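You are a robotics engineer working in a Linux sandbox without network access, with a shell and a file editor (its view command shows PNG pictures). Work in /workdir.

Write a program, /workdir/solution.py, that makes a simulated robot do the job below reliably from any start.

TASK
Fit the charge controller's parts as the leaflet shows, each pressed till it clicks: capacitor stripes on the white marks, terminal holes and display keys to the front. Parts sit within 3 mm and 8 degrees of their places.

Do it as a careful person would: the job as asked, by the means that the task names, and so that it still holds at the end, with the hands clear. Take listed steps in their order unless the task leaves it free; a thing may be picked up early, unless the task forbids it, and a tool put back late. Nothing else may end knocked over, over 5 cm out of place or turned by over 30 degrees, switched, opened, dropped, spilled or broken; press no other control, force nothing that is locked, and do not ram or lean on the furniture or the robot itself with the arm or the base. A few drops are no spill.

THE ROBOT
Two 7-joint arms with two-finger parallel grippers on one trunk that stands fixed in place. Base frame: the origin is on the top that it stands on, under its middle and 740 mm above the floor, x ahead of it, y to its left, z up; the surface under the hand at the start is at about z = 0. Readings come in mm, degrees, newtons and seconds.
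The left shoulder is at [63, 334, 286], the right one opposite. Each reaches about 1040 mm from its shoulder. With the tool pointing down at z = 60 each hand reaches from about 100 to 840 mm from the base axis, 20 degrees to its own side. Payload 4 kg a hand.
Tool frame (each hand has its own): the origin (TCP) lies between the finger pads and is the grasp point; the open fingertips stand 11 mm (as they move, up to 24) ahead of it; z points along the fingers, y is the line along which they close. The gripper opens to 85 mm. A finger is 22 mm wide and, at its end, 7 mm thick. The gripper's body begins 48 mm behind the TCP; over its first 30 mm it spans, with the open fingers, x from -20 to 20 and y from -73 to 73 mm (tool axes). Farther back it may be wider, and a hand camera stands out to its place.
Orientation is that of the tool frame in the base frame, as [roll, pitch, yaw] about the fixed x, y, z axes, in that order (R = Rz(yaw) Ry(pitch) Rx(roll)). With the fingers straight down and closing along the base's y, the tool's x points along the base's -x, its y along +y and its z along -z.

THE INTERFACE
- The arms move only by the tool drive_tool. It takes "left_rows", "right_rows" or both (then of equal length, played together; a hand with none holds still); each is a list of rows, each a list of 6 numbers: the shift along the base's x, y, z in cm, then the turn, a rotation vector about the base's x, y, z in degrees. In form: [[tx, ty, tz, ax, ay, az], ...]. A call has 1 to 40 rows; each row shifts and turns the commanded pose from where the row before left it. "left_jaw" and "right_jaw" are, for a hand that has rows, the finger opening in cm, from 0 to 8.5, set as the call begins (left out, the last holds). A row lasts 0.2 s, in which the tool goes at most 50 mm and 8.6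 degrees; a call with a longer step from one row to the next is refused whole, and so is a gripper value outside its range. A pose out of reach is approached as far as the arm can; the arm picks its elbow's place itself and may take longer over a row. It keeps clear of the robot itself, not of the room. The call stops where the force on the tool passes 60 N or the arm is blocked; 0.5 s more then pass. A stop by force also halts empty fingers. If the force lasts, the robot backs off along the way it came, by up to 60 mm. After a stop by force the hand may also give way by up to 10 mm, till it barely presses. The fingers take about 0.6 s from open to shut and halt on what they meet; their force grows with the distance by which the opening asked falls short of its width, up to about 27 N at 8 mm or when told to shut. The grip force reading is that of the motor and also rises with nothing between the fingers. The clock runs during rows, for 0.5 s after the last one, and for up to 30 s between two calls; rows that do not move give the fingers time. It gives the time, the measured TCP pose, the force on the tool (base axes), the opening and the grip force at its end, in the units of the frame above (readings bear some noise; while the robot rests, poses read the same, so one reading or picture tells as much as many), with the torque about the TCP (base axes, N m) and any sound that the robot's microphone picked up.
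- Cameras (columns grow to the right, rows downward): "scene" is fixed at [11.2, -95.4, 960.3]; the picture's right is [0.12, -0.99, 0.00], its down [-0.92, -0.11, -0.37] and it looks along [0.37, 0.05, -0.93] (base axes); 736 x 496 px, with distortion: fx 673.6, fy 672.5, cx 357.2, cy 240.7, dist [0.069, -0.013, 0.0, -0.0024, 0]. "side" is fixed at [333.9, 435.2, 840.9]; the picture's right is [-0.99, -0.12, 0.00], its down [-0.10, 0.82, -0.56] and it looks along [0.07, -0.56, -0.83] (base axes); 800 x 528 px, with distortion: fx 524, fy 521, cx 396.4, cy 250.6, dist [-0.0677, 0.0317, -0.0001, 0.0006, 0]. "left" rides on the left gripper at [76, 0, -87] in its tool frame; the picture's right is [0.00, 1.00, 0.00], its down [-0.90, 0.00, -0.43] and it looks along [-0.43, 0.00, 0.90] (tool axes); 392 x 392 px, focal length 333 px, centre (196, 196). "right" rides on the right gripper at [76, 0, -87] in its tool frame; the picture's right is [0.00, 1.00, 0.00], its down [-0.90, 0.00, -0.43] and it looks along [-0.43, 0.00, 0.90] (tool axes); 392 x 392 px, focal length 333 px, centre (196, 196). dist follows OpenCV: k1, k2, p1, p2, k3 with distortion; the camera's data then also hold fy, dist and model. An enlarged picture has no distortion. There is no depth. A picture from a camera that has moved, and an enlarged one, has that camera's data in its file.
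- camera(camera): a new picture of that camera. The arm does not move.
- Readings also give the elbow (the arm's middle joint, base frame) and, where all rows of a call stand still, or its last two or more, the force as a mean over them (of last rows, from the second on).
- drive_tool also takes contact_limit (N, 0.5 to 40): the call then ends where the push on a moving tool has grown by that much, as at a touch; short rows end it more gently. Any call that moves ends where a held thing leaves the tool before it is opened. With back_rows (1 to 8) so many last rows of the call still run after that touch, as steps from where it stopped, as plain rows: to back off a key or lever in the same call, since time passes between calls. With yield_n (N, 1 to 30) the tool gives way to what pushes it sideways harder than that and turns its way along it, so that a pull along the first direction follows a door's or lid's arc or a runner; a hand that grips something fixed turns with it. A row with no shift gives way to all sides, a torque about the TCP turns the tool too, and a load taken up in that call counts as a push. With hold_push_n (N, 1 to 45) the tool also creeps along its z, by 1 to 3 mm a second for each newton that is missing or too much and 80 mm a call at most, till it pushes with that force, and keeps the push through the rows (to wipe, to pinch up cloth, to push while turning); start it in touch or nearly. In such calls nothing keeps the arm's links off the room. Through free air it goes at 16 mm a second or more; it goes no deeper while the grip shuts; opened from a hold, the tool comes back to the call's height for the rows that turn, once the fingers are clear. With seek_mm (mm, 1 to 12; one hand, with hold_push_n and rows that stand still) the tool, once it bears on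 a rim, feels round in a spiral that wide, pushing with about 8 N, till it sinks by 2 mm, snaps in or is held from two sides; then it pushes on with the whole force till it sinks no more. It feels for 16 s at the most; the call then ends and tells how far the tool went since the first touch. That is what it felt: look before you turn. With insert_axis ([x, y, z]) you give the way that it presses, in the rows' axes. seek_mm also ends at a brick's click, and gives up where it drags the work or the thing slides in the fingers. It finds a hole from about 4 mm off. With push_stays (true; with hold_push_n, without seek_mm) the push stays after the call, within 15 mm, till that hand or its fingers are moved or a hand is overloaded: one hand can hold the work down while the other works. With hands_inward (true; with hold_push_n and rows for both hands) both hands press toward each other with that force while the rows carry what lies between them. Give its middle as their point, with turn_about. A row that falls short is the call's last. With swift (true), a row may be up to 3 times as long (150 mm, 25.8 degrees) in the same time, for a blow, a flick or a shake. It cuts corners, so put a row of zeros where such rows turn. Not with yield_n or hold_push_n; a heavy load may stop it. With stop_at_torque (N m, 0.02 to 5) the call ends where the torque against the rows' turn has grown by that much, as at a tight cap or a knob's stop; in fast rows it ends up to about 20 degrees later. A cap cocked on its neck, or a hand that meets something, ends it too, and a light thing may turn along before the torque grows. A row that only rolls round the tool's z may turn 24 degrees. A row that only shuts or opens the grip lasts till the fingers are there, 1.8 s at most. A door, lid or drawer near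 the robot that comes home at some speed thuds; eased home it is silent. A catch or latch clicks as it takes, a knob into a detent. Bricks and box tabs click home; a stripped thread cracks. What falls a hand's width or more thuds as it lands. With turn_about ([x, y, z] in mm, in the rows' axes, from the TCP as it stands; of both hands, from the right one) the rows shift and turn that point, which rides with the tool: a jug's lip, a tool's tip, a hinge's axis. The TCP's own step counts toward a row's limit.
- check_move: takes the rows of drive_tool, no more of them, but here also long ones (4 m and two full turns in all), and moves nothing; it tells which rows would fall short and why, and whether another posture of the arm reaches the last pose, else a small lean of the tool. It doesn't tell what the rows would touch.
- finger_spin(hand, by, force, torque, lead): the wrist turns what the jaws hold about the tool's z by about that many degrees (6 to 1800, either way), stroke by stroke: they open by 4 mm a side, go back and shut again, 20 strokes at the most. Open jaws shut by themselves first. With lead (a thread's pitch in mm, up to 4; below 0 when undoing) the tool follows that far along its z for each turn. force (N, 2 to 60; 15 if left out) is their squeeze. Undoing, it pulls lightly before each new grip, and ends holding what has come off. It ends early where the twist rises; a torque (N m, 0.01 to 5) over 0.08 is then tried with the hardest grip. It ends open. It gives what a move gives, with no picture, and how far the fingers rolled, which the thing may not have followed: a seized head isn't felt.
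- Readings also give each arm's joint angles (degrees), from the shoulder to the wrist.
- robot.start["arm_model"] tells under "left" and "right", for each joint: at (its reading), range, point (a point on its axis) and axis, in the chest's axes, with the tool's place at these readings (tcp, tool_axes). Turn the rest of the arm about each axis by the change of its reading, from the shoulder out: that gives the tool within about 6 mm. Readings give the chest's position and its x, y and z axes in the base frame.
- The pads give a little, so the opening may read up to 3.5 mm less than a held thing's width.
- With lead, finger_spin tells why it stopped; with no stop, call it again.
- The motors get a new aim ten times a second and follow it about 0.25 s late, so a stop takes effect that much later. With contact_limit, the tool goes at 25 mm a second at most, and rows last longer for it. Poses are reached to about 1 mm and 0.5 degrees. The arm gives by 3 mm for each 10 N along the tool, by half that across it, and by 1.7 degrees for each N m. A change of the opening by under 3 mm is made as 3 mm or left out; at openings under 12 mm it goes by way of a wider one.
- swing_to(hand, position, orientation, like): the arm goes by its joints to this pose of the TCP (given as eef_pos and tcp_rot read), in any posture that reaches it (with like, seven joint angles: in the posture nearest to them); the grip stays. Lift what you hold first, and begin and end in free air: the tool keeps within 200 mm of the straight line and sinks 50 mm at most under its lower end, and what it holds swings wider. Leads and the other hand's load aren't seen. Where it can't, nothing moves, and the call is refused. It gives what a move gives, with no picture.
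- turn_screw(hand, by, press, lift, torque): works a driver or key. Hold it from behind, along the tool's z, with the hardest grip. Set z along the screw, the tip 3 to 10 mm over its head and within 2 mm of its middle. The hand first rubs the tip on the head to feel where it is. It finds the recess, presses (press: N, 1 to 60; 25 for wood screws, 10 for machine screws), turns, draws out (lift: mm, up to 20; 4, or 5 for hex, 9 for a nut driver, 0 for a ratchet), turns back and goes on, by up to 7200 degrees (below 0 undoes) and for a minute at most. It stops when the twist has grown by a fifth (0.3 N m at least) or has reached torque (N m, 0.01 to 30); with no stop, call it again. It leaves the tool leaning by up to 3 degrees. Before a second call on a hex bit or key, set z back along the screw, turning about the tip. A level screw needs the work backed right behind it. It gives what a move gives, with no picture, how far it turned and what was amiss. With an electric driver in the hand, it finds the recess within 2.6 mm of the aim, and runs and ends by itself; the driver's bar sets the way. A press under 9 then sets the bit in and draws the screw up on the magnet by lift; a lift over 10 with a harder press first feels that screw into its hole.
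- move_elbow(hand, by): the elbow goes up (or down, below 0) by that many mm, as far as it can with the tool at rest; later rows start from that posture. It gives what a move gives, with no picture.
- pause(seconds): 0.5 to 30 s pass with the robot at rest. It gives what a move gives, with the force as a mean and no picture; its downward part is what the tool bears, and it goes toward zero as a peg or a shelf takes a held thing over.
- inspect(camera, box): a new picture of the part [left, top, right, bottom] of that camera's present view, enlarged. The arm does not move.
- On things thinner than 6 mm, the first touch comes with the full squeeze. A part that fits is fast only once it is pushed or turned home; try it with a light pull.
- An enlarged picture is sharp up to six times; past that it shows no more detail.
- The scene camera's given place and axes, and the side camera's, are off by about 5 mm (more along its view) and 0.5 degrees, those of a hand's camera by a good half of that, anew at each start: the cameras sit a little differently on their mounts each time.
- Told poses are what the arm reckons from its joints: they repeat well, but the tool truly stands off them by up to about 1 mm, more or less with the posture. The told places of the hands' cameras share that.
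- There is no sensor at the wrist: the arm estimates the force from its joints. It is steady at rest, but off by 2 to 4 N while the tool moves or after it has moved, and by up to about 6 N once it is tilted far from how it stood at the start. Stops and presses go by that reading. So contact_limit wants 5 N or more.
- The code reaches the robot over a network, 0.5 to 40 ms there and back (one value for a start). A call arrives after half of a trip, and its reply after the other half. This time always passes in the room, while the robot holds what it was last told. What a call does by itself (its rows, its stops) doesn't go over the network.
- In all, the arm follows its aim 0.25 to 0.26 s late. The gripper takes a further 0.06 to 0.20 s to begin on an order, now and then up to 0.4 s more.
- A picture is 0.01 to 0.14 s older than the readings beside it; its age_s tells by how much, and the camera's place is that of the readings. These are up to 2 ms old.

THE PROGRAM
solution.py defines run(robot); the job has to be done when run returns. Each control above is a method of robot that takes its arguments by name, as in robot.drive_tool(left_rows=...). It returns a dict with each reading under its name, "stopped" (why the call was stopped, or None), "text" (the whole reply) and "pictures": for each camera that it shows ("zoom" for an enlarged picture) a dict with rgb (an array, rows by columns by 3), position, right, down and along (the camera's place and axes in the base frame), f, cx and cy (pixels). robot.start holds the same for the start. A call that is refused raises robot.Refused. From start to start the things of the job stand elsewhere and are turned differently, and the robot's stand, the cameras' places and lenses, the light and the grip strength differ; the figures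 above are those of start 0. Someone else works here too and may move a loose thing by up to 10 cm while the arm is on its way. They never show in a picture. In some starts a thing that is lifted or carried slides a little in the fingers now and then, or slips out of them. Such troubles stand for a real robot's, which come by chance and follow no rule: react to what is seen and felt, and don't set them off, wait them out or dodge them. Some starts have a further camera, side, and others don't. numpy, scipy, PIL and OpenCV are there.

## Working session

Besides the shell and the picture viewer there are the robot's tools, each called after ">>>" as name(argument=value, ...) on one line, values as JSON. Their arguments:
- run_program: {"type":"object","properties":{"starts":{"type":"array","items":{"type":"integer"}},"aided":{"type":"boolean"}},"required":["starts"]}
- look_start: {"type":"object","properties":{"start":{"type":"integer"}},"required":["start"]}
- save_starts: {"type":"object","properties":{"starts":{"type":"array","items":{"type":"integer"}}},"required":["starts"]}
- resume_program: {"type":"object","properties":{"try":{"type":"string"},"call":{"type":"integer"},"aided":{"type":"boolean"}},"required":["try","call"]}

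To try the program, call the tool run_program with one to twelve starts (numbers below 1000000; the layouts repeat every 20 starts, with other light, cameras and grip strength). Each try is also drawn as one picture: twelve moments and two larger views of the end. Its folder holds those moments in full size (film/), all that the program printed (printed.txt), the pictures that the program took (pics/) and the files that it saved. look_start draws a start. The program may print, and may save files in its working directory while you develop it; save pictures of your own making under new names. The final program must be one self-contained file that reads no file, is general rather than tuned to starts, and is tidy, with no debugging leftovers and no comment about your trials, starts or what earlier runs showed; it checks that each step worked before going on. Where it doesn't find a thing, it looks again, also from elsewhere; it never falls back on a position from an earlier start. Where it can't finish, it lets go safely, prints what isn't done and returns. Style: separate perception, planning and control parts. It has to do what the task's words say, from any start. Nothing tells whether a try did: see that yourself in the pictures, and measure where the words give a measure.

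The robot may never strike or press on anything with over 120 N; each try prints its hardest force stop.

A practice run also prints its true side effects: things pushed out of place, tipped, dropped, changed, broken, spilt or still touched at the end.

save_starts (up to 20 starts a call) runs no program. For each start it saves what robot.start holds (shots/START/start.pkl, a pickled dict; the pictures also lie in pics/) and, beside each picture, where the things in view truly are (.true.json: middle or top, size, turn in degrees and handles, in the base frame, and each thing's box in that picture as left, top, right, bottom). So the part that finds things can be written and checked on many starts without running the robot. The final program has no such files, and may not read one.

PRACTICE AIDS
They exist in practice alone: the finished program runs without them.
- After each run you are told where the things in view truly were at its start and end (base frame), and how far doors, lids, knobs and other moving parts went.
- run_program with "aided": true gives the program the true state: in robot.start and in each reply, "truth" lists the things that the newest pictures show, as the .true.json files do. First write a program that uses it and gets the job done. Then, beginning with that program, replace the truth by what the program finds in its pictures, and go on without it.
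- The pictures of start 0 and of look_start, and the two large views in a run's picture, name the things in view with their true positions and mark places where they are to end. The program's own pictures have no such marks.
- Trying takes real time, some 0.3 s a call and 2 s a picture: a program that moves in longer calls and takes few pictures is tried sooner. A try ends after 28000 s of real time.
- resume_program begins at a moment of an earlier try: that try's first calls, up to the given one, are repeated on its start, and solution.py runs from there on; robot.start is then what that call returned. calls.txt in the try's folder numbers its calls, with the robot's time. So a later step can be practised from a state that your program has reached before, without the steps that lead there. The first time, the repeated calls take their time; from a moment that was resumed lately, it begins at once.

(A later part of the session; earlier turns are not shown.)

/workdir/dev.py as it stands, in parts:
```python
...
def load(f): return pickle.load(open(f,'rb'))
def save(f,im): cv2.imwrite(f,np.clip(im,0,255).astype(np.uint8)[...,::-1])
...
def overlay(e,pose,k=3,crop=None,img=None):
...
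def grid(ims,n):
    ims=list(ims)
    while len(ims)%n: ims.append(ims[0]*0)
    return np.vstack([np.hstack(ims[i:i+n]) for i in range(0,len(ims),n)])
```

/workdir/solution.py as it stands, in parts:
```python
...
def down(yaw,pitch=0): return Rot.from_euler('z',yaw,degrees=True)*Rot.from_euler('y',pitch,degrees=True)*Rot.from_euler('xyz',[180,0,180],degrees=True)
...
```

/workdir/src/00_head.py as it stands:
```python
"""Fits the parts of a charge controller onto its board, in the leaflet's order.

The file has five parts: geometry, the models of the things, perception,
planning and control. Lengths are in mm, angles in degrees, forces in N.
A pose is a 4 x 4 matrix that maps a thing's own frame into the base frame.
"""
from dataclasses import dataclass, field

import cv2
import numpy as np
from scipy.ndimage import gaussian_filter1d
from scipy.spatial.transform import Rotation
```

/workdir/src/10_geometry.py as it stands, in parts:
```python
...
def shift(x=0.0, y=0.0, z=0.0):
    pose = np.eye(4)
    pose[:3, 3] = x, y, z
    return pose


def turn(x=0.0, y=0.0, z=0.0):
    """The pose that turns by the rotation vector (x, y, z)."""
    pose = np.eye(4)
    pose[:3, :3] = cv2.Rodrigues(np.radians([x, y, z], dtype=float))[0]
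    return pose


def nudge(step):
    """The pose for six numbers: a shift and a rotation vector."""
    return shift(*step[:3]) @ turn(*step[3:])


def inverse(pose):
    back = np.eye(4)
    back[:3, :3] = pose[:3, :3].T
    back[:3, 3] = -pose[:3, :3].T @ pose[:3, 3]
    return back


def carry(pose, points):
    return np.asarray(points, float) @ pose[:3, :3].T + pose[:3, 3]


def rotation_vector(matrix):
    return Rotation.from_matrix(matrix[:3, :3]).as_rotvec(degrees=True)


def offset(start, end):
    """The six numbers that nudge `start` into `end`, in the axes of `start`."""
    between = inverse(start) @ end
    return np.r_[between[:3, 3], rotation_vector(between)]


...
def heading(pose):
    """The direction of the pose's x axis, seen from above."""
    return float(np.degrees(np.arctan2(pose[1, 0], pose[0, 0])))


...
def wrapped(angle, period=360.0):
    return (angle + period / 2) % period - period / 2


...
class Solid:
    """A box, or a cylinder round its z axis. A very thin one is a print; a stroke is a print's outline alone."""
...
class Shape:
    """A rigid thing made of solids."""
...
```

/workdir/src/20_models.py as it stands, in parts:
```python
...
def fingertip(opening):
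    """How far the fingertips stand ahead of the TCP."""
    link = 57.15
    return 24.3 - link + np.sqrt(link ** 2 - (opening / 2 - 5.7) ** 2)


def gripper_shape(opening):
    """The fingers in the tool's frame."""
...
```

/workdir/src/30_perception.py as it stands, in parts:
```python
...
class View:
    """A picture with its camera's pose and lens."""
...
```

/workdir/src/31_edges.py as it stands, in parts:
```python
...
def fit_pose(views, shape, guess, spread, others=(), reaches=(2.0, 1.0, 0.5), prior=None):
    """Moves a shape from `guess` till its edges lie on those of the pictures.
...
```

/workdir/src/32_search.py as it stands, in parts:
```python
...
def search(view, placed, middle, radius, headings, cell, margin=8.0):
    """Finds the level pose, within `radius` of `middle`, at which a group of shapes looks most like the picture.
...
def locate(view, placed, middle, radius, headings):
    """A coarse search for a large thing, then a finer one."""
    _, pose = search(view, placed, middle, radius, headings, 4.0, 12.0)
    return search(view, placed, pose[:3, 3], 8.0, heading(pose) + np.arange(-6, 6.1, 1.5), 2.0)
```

```bash
cd /workdir; cat > src/33_calib.py <<'E'

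def calibrate(views, board):
    """Finds how a hand's camera truly sits on its mount, from pictures of the board in several postures.

    Gives the camera's correction, the board's pose and the least support of any picture.
    """
    fits = []
    for view in views:
        _, guess = search(view, [(BOARD, np.eye(4))], board[:3, 3], 20.0, heading(board) + np.arange(-3, 3.1, 1.5), 1.5)
        fits.append(fit_pose([view], BOARD, guess, (8, 8, 8, 1, 1, 2), reaches=(3.0, 2.0, 1.0, 0.5)))
    start = shift(*fits[0].pose[:2, 3], BOARD_HEIGHT) @ turn(z=heading(fits[0].pose))

    def misfit(values):
        correction, pose = nudge(values[:6]), start @ nudge(values[6:])
        rows = [values / (3, 3, 5, 0.3, 0.3, 0.3, 20, 20, 0.7, 0.05, 0.05, 5)]
        for view, fit in zip(views, fits):
            seen = view.told @ correction @ inverse(view.pose) @ fit.pose
            rows.append(offset(pose, seen) / (0.25, 0.25, 0.25, 0.12, 0.12, 0.05))
        return np.concatenate(rows)

    values = least_squares(misfit, np.zeros(12), loss="soft_l1", f_scale=2.0).x
    return nudge(values[:6]), start @ nudge(values[6:]), min(fit.support for fit in fits)

E
sed -i 's/^from scipy.spatial.transform/from scipy.optimize import least_squares\nfrom scipy.spatial.transform/' src/00_head.py
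cat > src/50_arm.py <<'E'

# ==========================================================================
# Control
# ==========================================================================

CAMERA_MOUNT = shift(76, 0, -87) @ turn(y=-25.4) @ turn(z=90)


def tool_pose(position, angle, pitch=0.0):
    """Fingers down, the tool's x (the camera's side) towards `angle`; at a pitch of 25 the camera looks straight down."""
    return shift(*position) @ turn(z=angle) @ turn(x=180) @ turn(y=pitch)


def looking_at(point, distance, angle, pitch=0.0):
    """The tool's pose at which its camera has `point` in the middle of the picture."""
    camera = tool_pose((0, 0, 0), angle, pitch) @ CAMERA_MOUNT
    return tool_pose(np.asarray(point) - carry(camera, (0, 0, distance)), angle, pitch)


def wrist_angle(pose):
    """The tool's turn about the vertical, counted without a jump over the wrist's whole range."""
    x, y, _, _ = Rotation.from_matrix(pose[:3, :3]).as_quat()
    return 315 + wrapped(2 * np.degrees(np.arctan2(y, x)) - 315)


def path(start, end, step):
    """Poses along the straight way from one to the other, the wrist turning within its range."""
    swing = wrist_angle(end) - wrist_angle(start)
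    tilt = rotation_vector(inverse(turn(z=swing) @ start) @ end)
    way = end[:3, 3] - start[:3, 3]
    count = int(np.ceil(max(np.linalg.norm(way) / step, np.hypot(swing, np.linalg.norm(tilt)) / 8.0, 1)))
    poses = []
    for part in np.arange(1, count + 1) / count:
        pose = turn(z=swing * part) @ start @ turn(*tilt * part)
        pose[:3, 3] = start[:3, 3] + way * part
        poses.append(pose)
    return poses


class Arm:
    """One arm with its gripper and its camera."""

    def __init__(self, robot, side):
        self.robot, self.side, self.reply = robot, side, robot.start
        self.aim = self.pose
        self.correction = np.eye(4)

    def reading(self, name):
        return np.array(self.reply[f"{self.side}_{name}"], float)

    @property
    def pose(self):
        pose = shift(*self.reading("eef_pos"))
        pose[:3, :3] = Rotation.from_euler("xyz", self.reading("tcp_rot"), degrees=True).as_matrix()
        return pose

    @property
    def opening(self):
        return float(self.reading("opening"))

    def fingers(self):
        return gripper_shape(self.opening), self.pose

    def drive(self, rows, jaw=None, **options):
        options[f"{self.side}_rows"] = [[float(value) for value in row] for row in rows]
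        if jaw is not None:
            options[f"{self.side}_jaw"] = float(np.clip(jaw, 0, 85)) / 10
        self.reply = self.robot.drive_tool(**options)
        trace(self, options)
        return self.reply

    def move(self, *targets, jaw=None, step=40.0, rest=2, **options):
        """Goes through the targets. Tells whether it got to the last one."""
        poses = [self.aim]
        for target in targets:
            poses += path(poses[-1], target, step)
        rows = [np.r_[(b[:3, 3] - a[:3, 3]) / 10, rotation_vector(b @ inverse(a))] for a, b in zip(poses, poses[1:])]
        rows += [np.zeros(6)] * rest
        for first in range(0, len(rows), 40):
            if self.drive(rows[first:first + 40], jaw, **options)["stopped"]:
                break
        miss = offset(self.pose, targets[-1])
        there = not self.reply["stopped"] and np.linalg.norm(miss[:3]) < 1.6 and np.linalg.norm(miss[3:]) < 0.9
        self.aim = targets[-1] if there else self.pose
        return there

    def set_jaw(self, opening):
        self.drive([np.zeros(6)] * 3, opening)

    def look(self, point=None, radius=None):
        """A picture of the hand's camera; with a point, enlarged to the ball of that radius round it."""
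        if point is None:
            reply = self.robot.camera(camera=self.side)
        else:
            lens = self.robot.start["pictures"][self.side]
            size = lens["rgb"].shape[0]
            local = carry(inverse(self.pose @ CAMERA_MOUNT @ self.correction), point)
            half = int(np.clip(radius * lens["f"] / local[2], size / 12 + 1, size / 2))
            middle = np.clip(local[:2] / local[2] * lens["f"] + (lens["cx"], lens["cy"]), half, size - half)
            left, top = (int(value) - half for value in middle)
            reply = self.robot.inspect(camera=self.side, box=[left, top, left + 2 * half, top + 2 * half])
        picture, = reply["pictures"].values()
        view = View(picture, self.correction)
        keep(self, view, picture, reply)
        return view

E
cat > dbg.py <<'E'

import pickle
np.set_printoptions(precision=2,suppress=True,linewidth=200)
COUNT=[0,0]
def trace(arm,o):
    r=arm.reply; s=arm.side; COUNT[0]+=1
    ex={k:v for k,v in r.items() if not k.startswith(('left','right','chest')) and k not in('text','pictures','truth','clock','stopped','arm_model')}
    opt={k:v for k,v in o.items() if 'rows' not in k}
    print(f"   #{COUNT[0]} {r['clock']} {s[0]} {r[s+'_eef_pos']} {r[s+'_tcp_rot']} F{r[s+'_force']} op {r[s+'_opening']}/{r[s+'_gripper_force']}",opt or '',r['stopped'] or '',ex or '')
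def keep(arm,view,picture,reply):
    COUNT[0]+=1; view.number=COUNT[0]
    pickle.dump(dict(correction=arm.correction,tool=arm.pose,opening=arm.opening,side=arm.side,keys=list(reply)),open(f'v{COUNT[0]:03d}.pkl','wb'))
E
cat > exp1.py <<'E'

def run(robot):
    arms={s:Arm(robot,s) for s in('left','right')}
    park={'left':tool_pose((300,320,220),270),'right':tool_pose((300,-350,220),270)}
    v=View(robot.start['pictures']['scene'])
    _,B=locate(v,[(BOARD,np.eye(4))],(330,-50,30),200,np.arange(-135,-44,7.5))
    trays=[locate(v,[(TRAY,np.eye(4))]+[(k.shape,shift(x,yy,0)@turn(z=a)) for k,x,yy,a in PACKING[i]],(330,y,12),200,np.arange(-180,1,7.5))[1] for i,y in enumerate((190,-290))]
    boards={}; parts=[]
    arms['right'].move(park['right'])
    for i,(s,arm) in enumerate(arms.items()):
        vs=[]
        for ang,pitch,d in((270,25,260),(270,-5,210),(360,10,240),(450,0,210),(450,25,260)):
            arm.move(looking_at(B[:3,3],d,ang,pitch),rest=3); vs.append(arm.look(B[:3,3],125))
        arm.correction,B,sup=calibrate(vs,B); boards[s]=B
        print('CAL',s,offset(np.eye(4),arm.correction),B[:3,3],heading(B),sup, offset(CAMERA_MOUNT,inverse(arm.pose)@vs[-1].told))
        T=trays[i]
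        arm.move(looking_at(T[:3,3],260,heading(T),15),rest=3); v=arm.look(T[:3,3],110)
        grp=[(TRAY,np.eye(4))]+[(k.shape,shift(x,yy,0)@turn(z=a)) for k,x,yy,a in PACKING[i]]
        sc,T=search(v,grp,T[:3,3],30,heading(T)+np.arange(-4,4.1,1),1.5)
        whole=Shape([Solid(at@so.pose,so.half,so.colour,so.round,so.bevel,so.weight) for sh,at in grp for so in sh.solids],2.0)
        f=fit_pose([v],whole,T,(3,3,2,.05,.05,2),reaches=(3,2,1,.5)); T=trays[i]=f.pose; print('TRAY',sc,f.support,T[:3,3],heading(T))
        parts+=[[k,s,T@shift(x,yy,0)@turn(z=a),T] for k,x,yy,a in PACKING[i]]
        arm.move(park[s])
    fitted=[]; last=None
    for kind,seat in LEAFLET:
        p=[q for q in parts if q[0] is kind][0]; parts=[q for q in parts if q is not p]
        _,s,P,T=p; arm=arms[s]; print('=====',kind.name,s)
        if last and last!=s: arms[last].move(park[last])
        last=s
        G=shift(z=kind.tips+fingertip(kind.width))@turn(z=90*kind.lengthwise)@turn(x=180)
        others=[(TRAY,T)]+[(q[0].shape,q[2]) for q in parts]
        arm.move(shift(z=70)@P@G,jaw=kind.width+14)
        mid=lambda P:carry(P,(0,0,kind.height/2))
        v1=arm.look(mid(P),35); f1=fit_pose([v1],kind.shape,P,(3,3,.3,.01,.01,.5 if kind.shape.rounds[0] else 2),others+[arm.fingers()]); print('above',offset(P,f1.pose),f1.support,f1.extent)
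        P=f1.pose
        arm.move(P@G,step=20)
        v2=arm.look(mid(P),28); f2=fit_pose([v1,v2],kind.shape,P,(3,3,1,.01,.01,.5 if kind.shape.rounds[0] else 2),others+[arm.fingers()]); print('at',offset(P,f2.pose),f2.support,f2.extent)
        P=f2.pose
        arm.set_jaw(0); held=inverse(arm.pose)@P; print('held',offset(inverse(G),held))
        arm.move(shift(z=12)@P@G,step=4,rest=0)
        B=boards[s]; S=B@shift(*seat)
        arm.move(shift(z=75)@P@G,shift(z=75-(S[2,3]-P[2,3]))@S@G,shift(z=kind.lead+5)@S@G)
        bo=[(k.shape,B@shift(*q)) for k,q in fitted]
        v3=arm.look(); fb=fit_pose([v3],BOARD,B,(1,1,1,.03,.03,.1),bo+[arm.fingers(),(kind.shape,arm.pose@held)],reaches=(1.5,.7,.5)); print('board',offset(B,fb.pose),fb.support,fb.extent)
        B=fb.pose; S=B@shift(*seat)
        v4=arm.look(mid(arm.pose@held),28); fh=fit_pose([v4],kind.shape,arm.pose@held,(.3,1,.3,.3,.5,.5),bo+[arm.fingers(),(BOARD,B)],reaches=(1.5,.7,.5)); print('hand',offset(arm.pose@held,fh.pose),fh.support,fh.extent)
        held=inverse(arm.pose)@fh.pose
        pickle.dump((kind.name,held,B,v3.number,v4.number),open(f'held{len(fitted)}.pkl','wb'))
        tgt=lambda z:shift(*(S[:3,3]+(0,0,z)-(S@G)[:3,:3]@held[:3,3]))@shift(*-(S@G)[:3,3])@S@G
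        arm.move(tgt(kind.lead+2),step=5); print('over',offset(S,arm.pose@held))
        arm.move(tgt(-3),step=2,rest=0,contact_limit=6); print('touch',offset(S,arm.pose@held))
        for N in (10,20,30):
            r=arm.drive([np.zeros(6)]*5,hold_push_n=N); print('push',N,offset(S,arm.pose@held))
            if 'click' in r['text']: print([l for l in r['text'].split('\n') if 'click' in l]); break
        arm.aim=arm.pose
        arm.set_jaw(kind.width+6)
        arm.move(shift(z=60)@arm.pose,step=20)
        v5=arm.look(mid(S),35); f5=fit_pose([v5],kind.shape,S,(.5,.5,3,.3,.3,1),bo+[arm.fingers(),(BOARD,B)]); print('seated',offset(S,f5.pose),f5.support)
        fitted.append((kind,seat))
    arms[last].move(park[last])
E
cat src/[0-5]*.py dbg.py exp1.py > solution.py; python3 -c "
exec(open('solution.py').read()); print(CAMERA_MOUNT.round(2)); print(wrist_angle(tool_pose((0,0,0),180)),wrist_angle(tool_pose((0,0,0),450,25)))"
```

```text
[[  0.    -0.9   -0.43  76.  ]
 [  1.     0.     0.     0.  ]
 [  0.    -0.43   0.9  -87.  ]
 [  0.     0.     0.     1.  ]]
180.0 450.0
```

>>> run_program(starts=[0])

```text
start 0: the program ran to its end; ended at 429 s after 308 calls; force stops 0; side effects: none; picture: runs/008_start0/film.png
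truly, at the start (base frame, mm): red fuse middle [362.0, -282.0, 15.0], turned -90.0 degrees; yellow fuse middle [326.0, 175.0, 15.0], turned -81.0 degrees; buzzer middle [362.0, -232.0, 15.0], turned -90.0 degrees; display module middle [418.0, -331.0, 14.0], turned -90.0 degrees; green terminal block middle [333.0, 126.0, 15.0], turned 99.0 degrees; grey terminal block middle [380.0, 184.0, 15.0], turned -81.0 degrees; blue terminal block middle [318.0, 225.0, 15.0], turned -81.0 degrees; menu knob middle [363.0, -332.0, 20.0], turned -90.0 degrees; relay middle [372.0, 233.0, 21.0], turned -81.0 degrees; relay middle [387.0, 134.0, 21.0], turned 99.0 degrees; ring choke middle [417.0, -231.0, 24.0], turned -90.0 degrees; heat sink middle [472.0, -281.0, 25.0], turned -90.0 degrees; heat sink middle [473.0, -331.0, 25.0], turned -90.0 degrees; capacitor middle [427.0, 241.0, 25.0], turned -81.0 degrees; capacitor middle [434.0, 192.0, 25.0], turned 99.0 degrees; capacitor middle [472.0, -231.0, 25.0], turned -90.0 degrees
truly, at the end (base frame, mm): red fuse middle [295.0, -66.0, 43.0], turned -90.0 degrees; yellow fuse middle [295.0, -94.0, 43.0], turned -90.0 degrees; buzzer middle [295.0, -118.0, 33.0], turned -90.0 degrees; display module middle [337.0, -123.0, 40.0], turned -89.0 degrees; green terminal block middle [295.0, 21.0, 45.0], turned -90.0 degrees; grey terminal block middle [295.0, -6.0, 43.0], turned -90.0 degrees; blue terminal block middle [295.0, -33.0, 43.0], turned -90.0 degrees; menu knob middle [295.0, -142.0, 48.0], turned -90.0 degrees; relay middle [337.0, 13.0, 39.0], turned -89.0 degrees; relay middle [337.0, -29.0, 39.0], turned -90.0 degrees; ring choke middle [337.0, -71.0, 42.0], turned -89.0 degrees; heat sink middle [377.0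, -85.0, 43.0], turned -90.0 degrees; heat sink middle [377.0, -127.0, 43.0], turned -90.0 degrees; capacitor middle [377.0, 19.0, 43.0], turned -89.0 degrees; capacitor middle [377.0, -12.0, 43.0], turned -89.0 degrees; capacitor middle [377.0, -43.0, 43.0], turned -88.0 degrees
 op 23.7/0.1   
seated [ 0.02 -0.12  0.1  -0.03 -0.06  0.03] 0.5635256408925432
===== capacitor right
   #290 405.8 l [300.1, 320.0, 220.8] [180.0, -0.1, -90.2] F[1.6, -0.3, -0.1] op 23.7/0.1   
   #291 407.9 r [470.9, -229.8, 114.4] [180.0, 0.2, -89.2] F[-1.1, 0.4, 0.7] op 32.1/0.1 {'right_jaw': 3.2}  
above [ 0.07 -0.26 -0.09  0.   -0.   -0.04] 0.9268160576274724 145.24
   #293 409.7 r [470.4, -229.2, 44.3] [180.0, 0.2, -89.2] F[-0.7, -0.2, 1.8] op 32.1/0.0   
at [ 0.03  0.04  0.44  0.    0.   -0.06] 0.8459928034183022 291.08000000000004
   #295 411.3 r [470.8, -229.2, 44.5] [-179.9, 0.2, -89.2] F[0.9, 0.4, 1.8] op 18.1/27.0 {'right_jaw': 0.0}  
held [ 0.88 -0.03  1.15 -0.1  -0.21 -0.27]
   #296 412.6 r [470.6, -229.6, 57.3] [180.0, 0.2, -89.2] F[-1.2, 0.1, -0.1] op 18.1/27.0   
   #297 415.5 r [376.1, -42.5, 71.6] [180.0, 0.2, -89.2] F[-0.8, -0.2, 2.0] op 18.1/27.2   
board [ 0.06  0.3  -0.14  0.01 -0.   -0.  ] 0.9668371949514076 226.31297560443022
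hand [-0.28 -0.68 -0.15 -0.25 -0.41  0.  ] 0.5431439964971845 112.54
   #300 416.8 r [376.8, -41.3, 67.5] [180.0, 0.2, -89.2] F[-1.1, 0.8, 0.5] op 18.1/25.8   
over [-0.66 -0.09  5.31 -0.32 -0.4   0.23]
   #301 418.1 r [377.0, -41.8, 63.8] [180.0, 0.2, -89.2] F[-0.4, -0.1, 2.2] op 18.1/26.4 {'contact_limit': 6} stopped in row 4 (right hand): the force on the tool changed by as much as was asked; the commanded pose now lies on the row's line, as far along as the tool got {'stopped in row 4 (right hand)': "the force on the tool changed by as much as was asked; the commanded pose now lies on the row's line, as far along as the tool got"}
touch [-0.16  0.11  1.61 -0.32 -0.4   0.23]
   #302 419.6 r [377.1, -41.8, 63.6] [180.0, 0.2, -89.2] F[-1.8, -1.1, 8.8] op 18.1/27.2 {'hold_push_n': 10}  
push 10 [-0.15  0.21  1.41 -0.32 -0.4   0.23]
   #303 421.1 r [376.8, -42.1, 62.4] [180.0, 0.2, -89.3] F[-4.6, -5.5, 20.4] op 18.1/27.2 {'hold_push_n': 20}  {'heard': 'snap'}
push 20 [ 0.14 -0.09  0.21 -0.32 -0.4   0.13]
   #304 422.6 r [376.8, -40.3, 54.4] [180.0, 0.4, -89.1] F[-6.3, -2.3, 24.7] op 18.1/27.1 {'hold_push_n': 30}  
push 30 [-1.77 -0.08 -7.79 -0.32 -0.2   0.33]
   #305 424.4 r [376.7, -40.3, 54.4] [180.0, 0.4, -89.0] F[-1.2, 0.8, 2.2] op 23.7/0.1 {'right_jaw': 2.4}  
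   #306 426.1 r [376.8, -41.3, 104.4] [-180.0, -0.1, -89.5] F[-0.4, 0.9, 1.2] op 23.7/0.0   
seated [-0.01  0.01 -0.17  0.01 -0.2   0.03] 0.6247170444206193
   #308 428.9 r [300.3, -350.2, 219.7] [179.9, 0.2, -90.0] F[-1.9, 0.2, 0.6] op 23.7/0.0
```

```bash
cd /workdir; python3 - <<'E'
import re
L=open('runs/008_start0/printed.txt').read().split('\n')
out=''
for i,l in enumerate(L):
    if l.startswith(('CAL','TRAY','=====','at ','held','hand','board','over','touch','push','seated')):
        l=re.sub(r'(\d\.\d\d)\d+',r'\1',l); l=re.sub(r' +',' ',l)
        if l.startswith(('push','touch')): 
            l=' '.join(l.split(' ')[:6])+' '+re.search(r'F\[.*?\]',L[i-1]).group(0)+(' HEARD'+L[i-1].split("'heard'")[1] if 'heard' in L[i-1] else '')
        out+=('\n' if l.startswith(('==','CAL','over')) else ' | ')+l
print(out)
E
```

```text
CAL left [-0.65 -2.83 1.37 -0.09 -0.08 -0.16] [335.61 -58.48 29.75] -89.90 0.89 [-1.55 -0.99 0.36 -0.18 -0.09 -0. ] | TRAY 0.75 0.46 [378.46 183.43 11.6 ] -81.28
CAL right [ 0.93 0.7 -5.15 -0.12 -0.11 -0.1 ] [335.97 -57.6 29.15] -89.69 0.91 [-0.59 -1.19 1.82 -0.19 -0.02 0.05] | TRAY 0.75 0.50 [ 416.61 -280.46 11.1 ] -89.36
===== red fuse right | at [-0.32 0.13 -0.74 0. 0. 0.04] 0.96 199.60 | held [-1.43 -0.17 -0.76 0.09 -0.21 0.08] | board [-0.08 0.22 -0.24 -0.01 -0. 0.01] 0.97 538.51 | hand [ 0.08 -0.26 -0.19 -0.21 0. -1.19] 0.89 56.8
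over [ 1.21 0.52 8.39 -0.08 -0.19 -1.32] | touch [ 0.16 0.13 5.2 -0.08 F[-1.2, -0.3, 3.2] | push 10 [ 0.26 0.33 4.1 F[-3.1, -1.1, 9.3] | push 20 [ 0.46 0.24 -1.1 F[-5.2, 0.3, 18.7] HEARD: 'snap'} | push 30 [ 0.46 0.29 -1.3 F[-5.1, -1.5, 28.5] | seated [ 0.5 -0.06 0.08 -0.01 0.1 -0.12] 1.0
===== yellow fuse left | at [ 0.05 0.12 0.2 -0. 0. -0.13] 0.95 199.60 | held [-0.03 -0.18 -0.03 -0.31 0. -0.34] | board [-0.31 -0.23 -0.22 -0. 0. 0.05] 0.94 385.23 | hand [-0.14 -1.6 -0.01 -0.02 -0.07 -0.51] 0.84 54.5
over [ 0.3 -1.53 7.37 -0.34 -0.17 -0.89] | touch [ 0.8 -0.32 5.57 -0.34 F[-0.9, -0.1, 2.1] | push 10 [ 0.9 -0.42 5.07 F[-2.0, 1.2, 10.1] | push 20 [ 0.6 -0.01 -0.43 F[-3.2, 4.5, 17.2] HEARD: 'snap'} | push 30 [ 0.89 0.03 -0.74 F[-4.9, 6.9, 30.0] | seated [ 0.75 0.37 -0.49 0.05 0.09 0.06] 0.97
===== buzzer right | at [ 0.02 -0.04 0.16 0. -0. -0.01] 0.92 236.17 | held [ 0.11 0.31 -0.28 -0. -0.01 0.01] | board [-0.27 0.03 -0.26 -0. -0. -0.02] 0.89 256.32 | hand [-0.16 -1.22 0.09 0.08 -0.19 0.02] 0.87 86.12
over [-0.29 -0.71 5.99 0.11 -0.18 -0.15] | touch [ 0.41 -0.31 1.19 0.11 F[-1.1, 0.7, 3.2] | push 10 [ 0.16 -0.11 0.69 F[-1.8, 0.3, 9.8] | push 20 [-0.14 -0.31 -0.51 0.11 F[-3.4, -1.9, 21.6] HEARD: 'snap'} | push 30 [-0.14 -0.5 -1.11 0.11 F[-4.4, -1.9, 29.0] | seated [ 0.01 0.03 0.12 0.01 0.02 -0. ] 0.69
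===== display module right | at [-0.01 0.05 0.57 0. 0. 0.02] 0.87 855.18 | held [ 0.03 -0.29 0.4 -0. 0.09 0.08] | board [-0.08 -0.18 -0.07 0. -0. -0.03] 0.92 442.04 | hand [-0.8 -0.2 -0.55 0.36 -0.34 0.17] 0.88 333.68
over [ 0.23 1.19 7.67 0.39 -0.03 0.46] | touch [-0.07 0.05 6.77 0.29 -0.03 F[-4.4, -0.8, 2.0] | push 10 [-0.47 0.01 4.47 0.19 F[-6.0, -0.3, 9.2] | push 20 [-0.27 -0. -0.34 0.39 F[-7.0, -2.5, 20.3] HEARD: 'snap'} | push 30 [-0.27 0.04 -0.54 0.49 F[-8.8, -3.9, 29.8] | seated [-0.32 -0.13 0.3 0.17 -0. 0.64] 0.89
===== green terminal block left | at [-0.08 0.06 -0.13 -0. 0. -0.01] 0.86 200.07 | held [ 0.6 0.56 0.27 0.11 -0.1 -0.08] | board [-0.56 -0.04 -0.33 -0. -0. 0. ] 0.95 404.56 | hand [-0.54 0.23 0.49 0. -0.13 0.01] 0.22 64.95
over [ 0.32 -0.42 9.38 -0.1 -0.53 -0.27] | touch [ 0.52 -0.42 7.78 -0.1 F[1.6, -0.9, 0.1] | push 10 [ 0.52 -0.17 7.68 F[0.3, -0.4, 9.5] | push 20 [ 0.57 0.23 7.38 F[-1.3, 1.7, 21.2] | push 30 [ 0.77 0.47 7.18 F[-0.6, 3.8, 28.3] | seated [-0.17 0.06 0.7 0.05 0.01 0.4 ] 0.71
===== grey terminal block left | at [ 0.05 -0.03 0.31 0. -0. -0.67] 0.27 160.21 | held [ 0.73 -0.14 0.1 0.3 -0.2 -0.91] | board [-0.49 -0.04 -0.14 -0. -0. 0.02] 0.96 487.01 | hand [-0.16 -0.86 0.21 0.01 -0.04 -0.06] 0.41 65.08
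over [-1.06 0.05 9.23 0.3 0.06 -1.07] | touch [-0.41 0.31 1.53 0.4 -0.04 F[0.6, -1.8, 1.4] | push 10 [-0.47 0.46 1.23 0.5 F[-0.6, -1.2, 9.2] | push 20 [-0.12 0.46 0.23 0.5 F[-2.5, 1.2, 20.4] HEARD: 'snap'} | push 30 [-0.12 0.5 0.03 0.6 F[-3.8, 3.3, 29.6] | seated [ 0.65 0.06 1.31 -0.07 0.07 -0.23] 0.66
===== blue terminal block left | at [ 0.13 0.08 0.27 -0. -0. 0.22] 0.92 200.07 | held [ 0.56 0.3 0.61 -0.21 -0.2 0.11] | board [-0.36 -0.12 -0.53 -0.01 -0.01 0.06] 0.92 509.36 | hand [ 0.02 -0.98 0.06 0.02 0.03 0.03] 0.42 65.90
over [-0.24 -0.09 9.28 0.02 0.03 0.09] | touch [0.02 0.52 1.48 0.02 0.13 F[-0.5, 0.2, 1.7] | push 10 [ 0.31 0.76 1.29 F[-1.5, 0.7, 10.0] | push 20 [ 0.06 1.11 -0.02 F[-1.4, 4.6, 19.9] HEARD: 'snap'} | push 30 [ 0.02 1.16 -0.12 F[-3.1, 6.7, 28.6] | seated [-0.11 -0.05 0.63 -0.04 0.03 -0.13] 0.81
===== menu knob right | at [-0.11 -0.12 -0.15 -0. -0. 0. ] 0.56 175.27 | held [-0.3 0.05 -0.81 0.1 0.19 0.33] | board [-0.18 -0.13 -0.25 0. -0. 0.03] 0.95 196.33 | hand [-0.19 -0.52 -0.02 0.02 -0.07 0. ] 0.46 99.24
over [-0.36 -0.21 13.19 -0.05 -0.07 0.3 ] | touch [-0.26 -0.3 2.39 -0.05 -0.07 F[-1.3, -0.9, 3.7] | push 10 [-0.51 -0.05 2.19 0.05 F[-2.1, -1.6, 11.2] | push 20 [-0.16 -0.1 1.29 -0.05 F[-3.6, -1.6, 19.7] HEARD: 'snap'} | push 30 [-0.66 -0.05 -6.21 0.05 F[-4.7, 0.7, 19.2] | seated [-0.12 -0.07 1.34 0.02 -0.05 -0. ] 0.57
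===== relay left | at [-0.17 0.01 0.07 -0. 0. -0. ] 0.88 307.2 | held [-0.34 0.21 -0.04 -0.31 0.3 -0.57] | board [-0.19 0.02 -0.17 0. -0. 0.07] 0.89 453.90 | hand [ 0.01 -0.77 -0.14 0.04 0.16 0.06] 0.31 130.6
over [ 0.79 -0.12 5.55 -0.17 0.25 0.03] | touch [ 0.84 0.18 3.95 -0.18 F[0.0, -1.0, -0.4] | push 10 [ 0.24 0.84 1.15 F[-0.3, 1.4, 5.9] | push 20 [-0.06 0.94 0.05 -0.08 F[-2.2, 5.1, 19.4] HEARD: 'snap'} | push 30 [-0.11 0.99 -0.05 0.02 F[-3.9, 6.9, 28.4] | seated [ 0.01 -0.06 -0.08 -0.2 0.08 0.57] 0.95
===== relay left | at [-0.22 0.02 -0.36 -0. 0. -0.23] 0.17 307.2 | held [-0.45 -0.29 -1.15 -0.09 0.1 -0.14] | board [-0.5 -0.06 -0.16 0. -0. 0.03] 0.88 484.56 | hand [-0.25 -1.09 0.3 0.1 0.21 -0.45] 0.74 127.6
over [-0.33 0.13 6.57 0.1 0.4 -0.81] | touch [-0.13 0.29 0.97 0. 0.4 F[-0.3, 0.7, 1.3] | push 10 [ 0.07 0.49 0.77 F[-1.5, 2.7, 9.3] | push 20 [-0.53 0.24 -0.53 0.1 F[-3.6, 5.3, 20.1] HEARD: 'snap'} | push 30 [-0.38 0.2 -0.64 0.2 F[-4.9, 7.4, 28.6] | seated [ 0.67 0.08 0.65 0.04 0.14 -0.14] 0.85
===== ring choke right | at [-0.15 0.02 -0.26 -0. 0. 0.06] 0.93 187.25 | held [ 0.08 0.33 -0.39 0.09 -0.31 -0.03] | board [ 0.05 0.31 -0.19 -0. -0. -0.01] 0.91 368.38 | hand [ 0. -0.86 -0.11 -0. 0.06 -0.02] 0.88 41.35
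over [0.09 0.27 6.35 0.03 0.07 0.36] | touch [-0.21 -0.03 0.85 0.03 0.07 F[-0.8, -0.9, 2.1] | push 10 [-0.47 0.17 0.75 0.03 F[-1.7, -1.8, 9.3] | push 20 [-0.47 -0.03 -0.35 0.03 F[-3.5, -2.8, 18.0] HEARD: 'snap'} | push 30 [-0.68 -0.03 -2.45 0.02 F[-6.1, -2.5, 27.2] | seated [ 0.7 -0.22 0.62 -0.08 -0.16 0.78] 0.86
===== heat sink right | at [-0.13 0.08 -0.37 0. -0. 0.05] 0.98 274.71 | held [ 0.35 0.78 0.27 -0.01 -0.11 0.26] | board [ 0.04 0.21 -0.17 -0.01 -0.02 -0.02] 0.94 397.93 | hand [-0.33 -0.83 0.44 -0.25 -0.4 -0.33] 0.65 115.35
over [ 0.23 -1.09 18.15 -0.42 -0.38 -0.14] | touch [-0.07 0.02 0.35 -0.42 -0.38 F[-0.2, -0.2, 3.1] | push 10 [-0.23 -0.02 0.25 -0.32 F[-0.4, -1.2, 9.0] | push 20 [-0.42 0.48 -0.95 -0.32 F[-2.6, -2.5, 20.5] HEARD: 'snap'} | push 30 [-0.79 0.54 -3.65 -0.22 F[-3.8, -1.9, 27.0] | seated [ 0.06 0.08 0.13 0. -0.04 0.16] 0.96
===== heat sink right | at [ 0.15 -0.06 0.53 -0. 0. -0.03] 0.98 274.71 | held [ 0.81 0. 1.07 -0.01 -0.11 0.08] | board [-0.05 -0.08 -0.52 -0.01 -0.01 -0.04] 0.96 217.29 | hand [ 0.19 -0.58 -0.34 -0.09 0.41 -0.09] 0.80 95.92
over [-0.6 0.8 17.5 -0.46 0.43 0.02] | touch [-0.51 0.31 1.7 -0.46 0.43 F[-1.5, -0.2, 2.5] | push 10 [-0.61 0.41 1.6 -0.46 F[-2.8, -1.2, 9.2] | push 20 [ 0.04 0.01 0.5 F[-5.3, -3.1, 18.9] HEARD: 'snap'} | push 30 [-0.37 0.06 -2.8 -0.36 F[-7.4, -3.3, 26.8] | seated [ 0.17 0.15 0.71 0.02 -0.01 0.04] 0.94
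===== capacitor left | at [ 0.17 0.07 0.47 0. -0. -0.09] 0.82 291.08 | held [-0.44 0.65 -0.39 0.09 -0.2 0.21] | board [-0.14 0.1 -0.21 0. -0. 0.06] 0.87 252.03 | hand [ 0.03 -0.94 -0.07 0.02 0.08 -0. ] 0.19 120.84
over [ 0.31 0.9 5.46 0.2 -0.52 0.15] | touch [ 0.01 0.9 1.46 0.2 F[1.0, -0.8, 1.7] | push 10 [ 0.21 1.3 1.16 F[-0.4, 0.9, 9.4] | push 20 [ 0.11 1.37 -0.04 F[-2.7, 3.0, 20.3] HEARD: 'snap'} | push 30 [ 1.77 1.34 -9.74 F[-2.9, 3.3, 23.5] | seated [-0.19 0.06 -0.17 -0.01 -0.12 -0.06] 0.66
===== capacitor left | at [ 0.01 -0.02 -0.13 -0. -0. 0.1 ] 0.81 291.08 | held [ 0.04 0.12 -0.15 0. -0.3 0.16] | board [-0.34 0.08 -0.13 0. -0. 0.02] 0.84 234.42 | hand [-0.12 -1.43 0. -0.18 -0.24 -0. ] 0.51 109.94
over [-0.44 -0.02 6.79 -0.08 -0.55 0.15] | touch [ 0.16 0.19 1.29 -0.08 F[0.2, -0.1, 1.6] | push 10 [ 0.28 0.51 1.09 F[0.4, 0.3, 8.4] | push 20 [ 0.22 0.11 -0.21 F[-1.9, 3.3, 19.3] HEARD: 'snap'} | push 30 [ 1.68 0.32 -9.21 F[-4.1, 2.4, 24.8] | seated [ 0.02 -0.12 0.1 -0.03 -0.06 0.03] 0.56
===== capacitor right | at [ 0.03 0.04 0.44 0. 0. -0.06] 0.84 291.08 | held [ 0.88 -0.03 1.15 -0.1 -0.21 -0.27] | board [ 0.06 0.3 -0.14 0.01 -0. -0. ] 0.96 226.31 | hand [-0.28 -0.68 -0.15 -0.25 -0.41 0. ] 0.54 112.54
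over [-0.66 -0.09 5.31 -0.32 -0.4 0.23] | touch [-0.16 0.11 1.61 -0.32 -0.4 F[-0.4, -0.1, 2.2] | push 10 [-0.15 0.21 1.41 -0.32 F[-1.8, -1.1, 8.8] | push 20 [ 0.14 -0.09 0.21 F[-4.6, -5.5, 20.4] HEARD: 'snap'} | push 30 [-1.77 -0.08 -7.79 -0.32 F[-6.3, -2.3, 24.7] | seated [-0.01 0.01 -0.17 0.01 -0.2 0.03] 0.62
```

View /workdir/runs/008_start0/film.png

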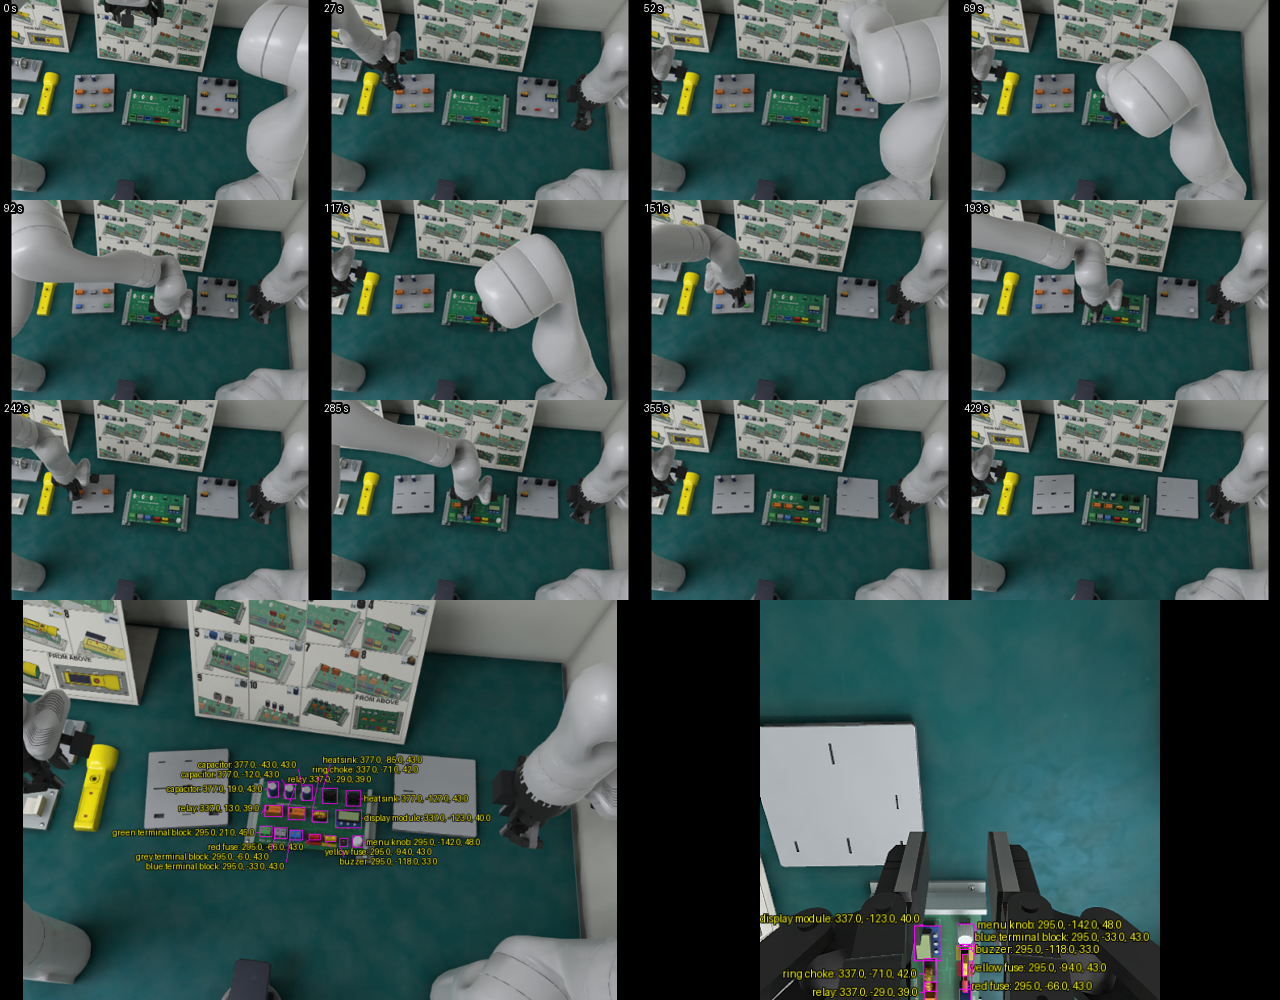

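```bash
cd /workdir; cat >> dev.py <<'E'
def rv(run,n):
    m=load(f'{run}/v{n:03d}.pkl'); f=glob.glob(f'{run}/pics/{n:03d}_*.json')[0]
    p=json.load(open(f)); p['rgb']=cv2.imread(f[:-4]+'png')[...,::-1].copy()
    v=View(p,m['correction']); v.meta=m; return v
KINDS={k.name:k for k,_ in LEAFLET}
E
cat > t6.py <<'E'
exec(open('dev.py').read())
run='runs/008_start0'; ims=[]
for i in (0,1,2,3,4,5,7,8,10,11,13,15):
    name,held,B,n3,n4=load(f'{run}/held{i}.pkl'); k=KINDS[name]; v=rv(run,n4); T=v.meta['tool']
    f=fit_pose([v],k.shape,T@held,(.3,1,.3,.3,.5,.5),[(gripper_shape(v.meta['opening']),T),(BOARD,B)],reaches=(.5,))
    print(name,held[:3,3],v.meta['opening'],f.support, v.meta['keys'][:5])
    ims.append(overlay(f.edges[0],f.pose,1))
save('pics/a.png',grid(ims,4))
E
python3 t6.py
```

```text
Traceback (most recent call last):
  File "/workdir/t6.py", line 4, in <module>
    name,held,B,n3,n4=load(f'{run}/held{i}.pkl'); k=KINDS[name]; v=rv(run,n4); T=v.meta['tool']
                                                                   ~~^^^^^^^^
  File "<string>", line 33, in rv
IndexError: list index out of range
```

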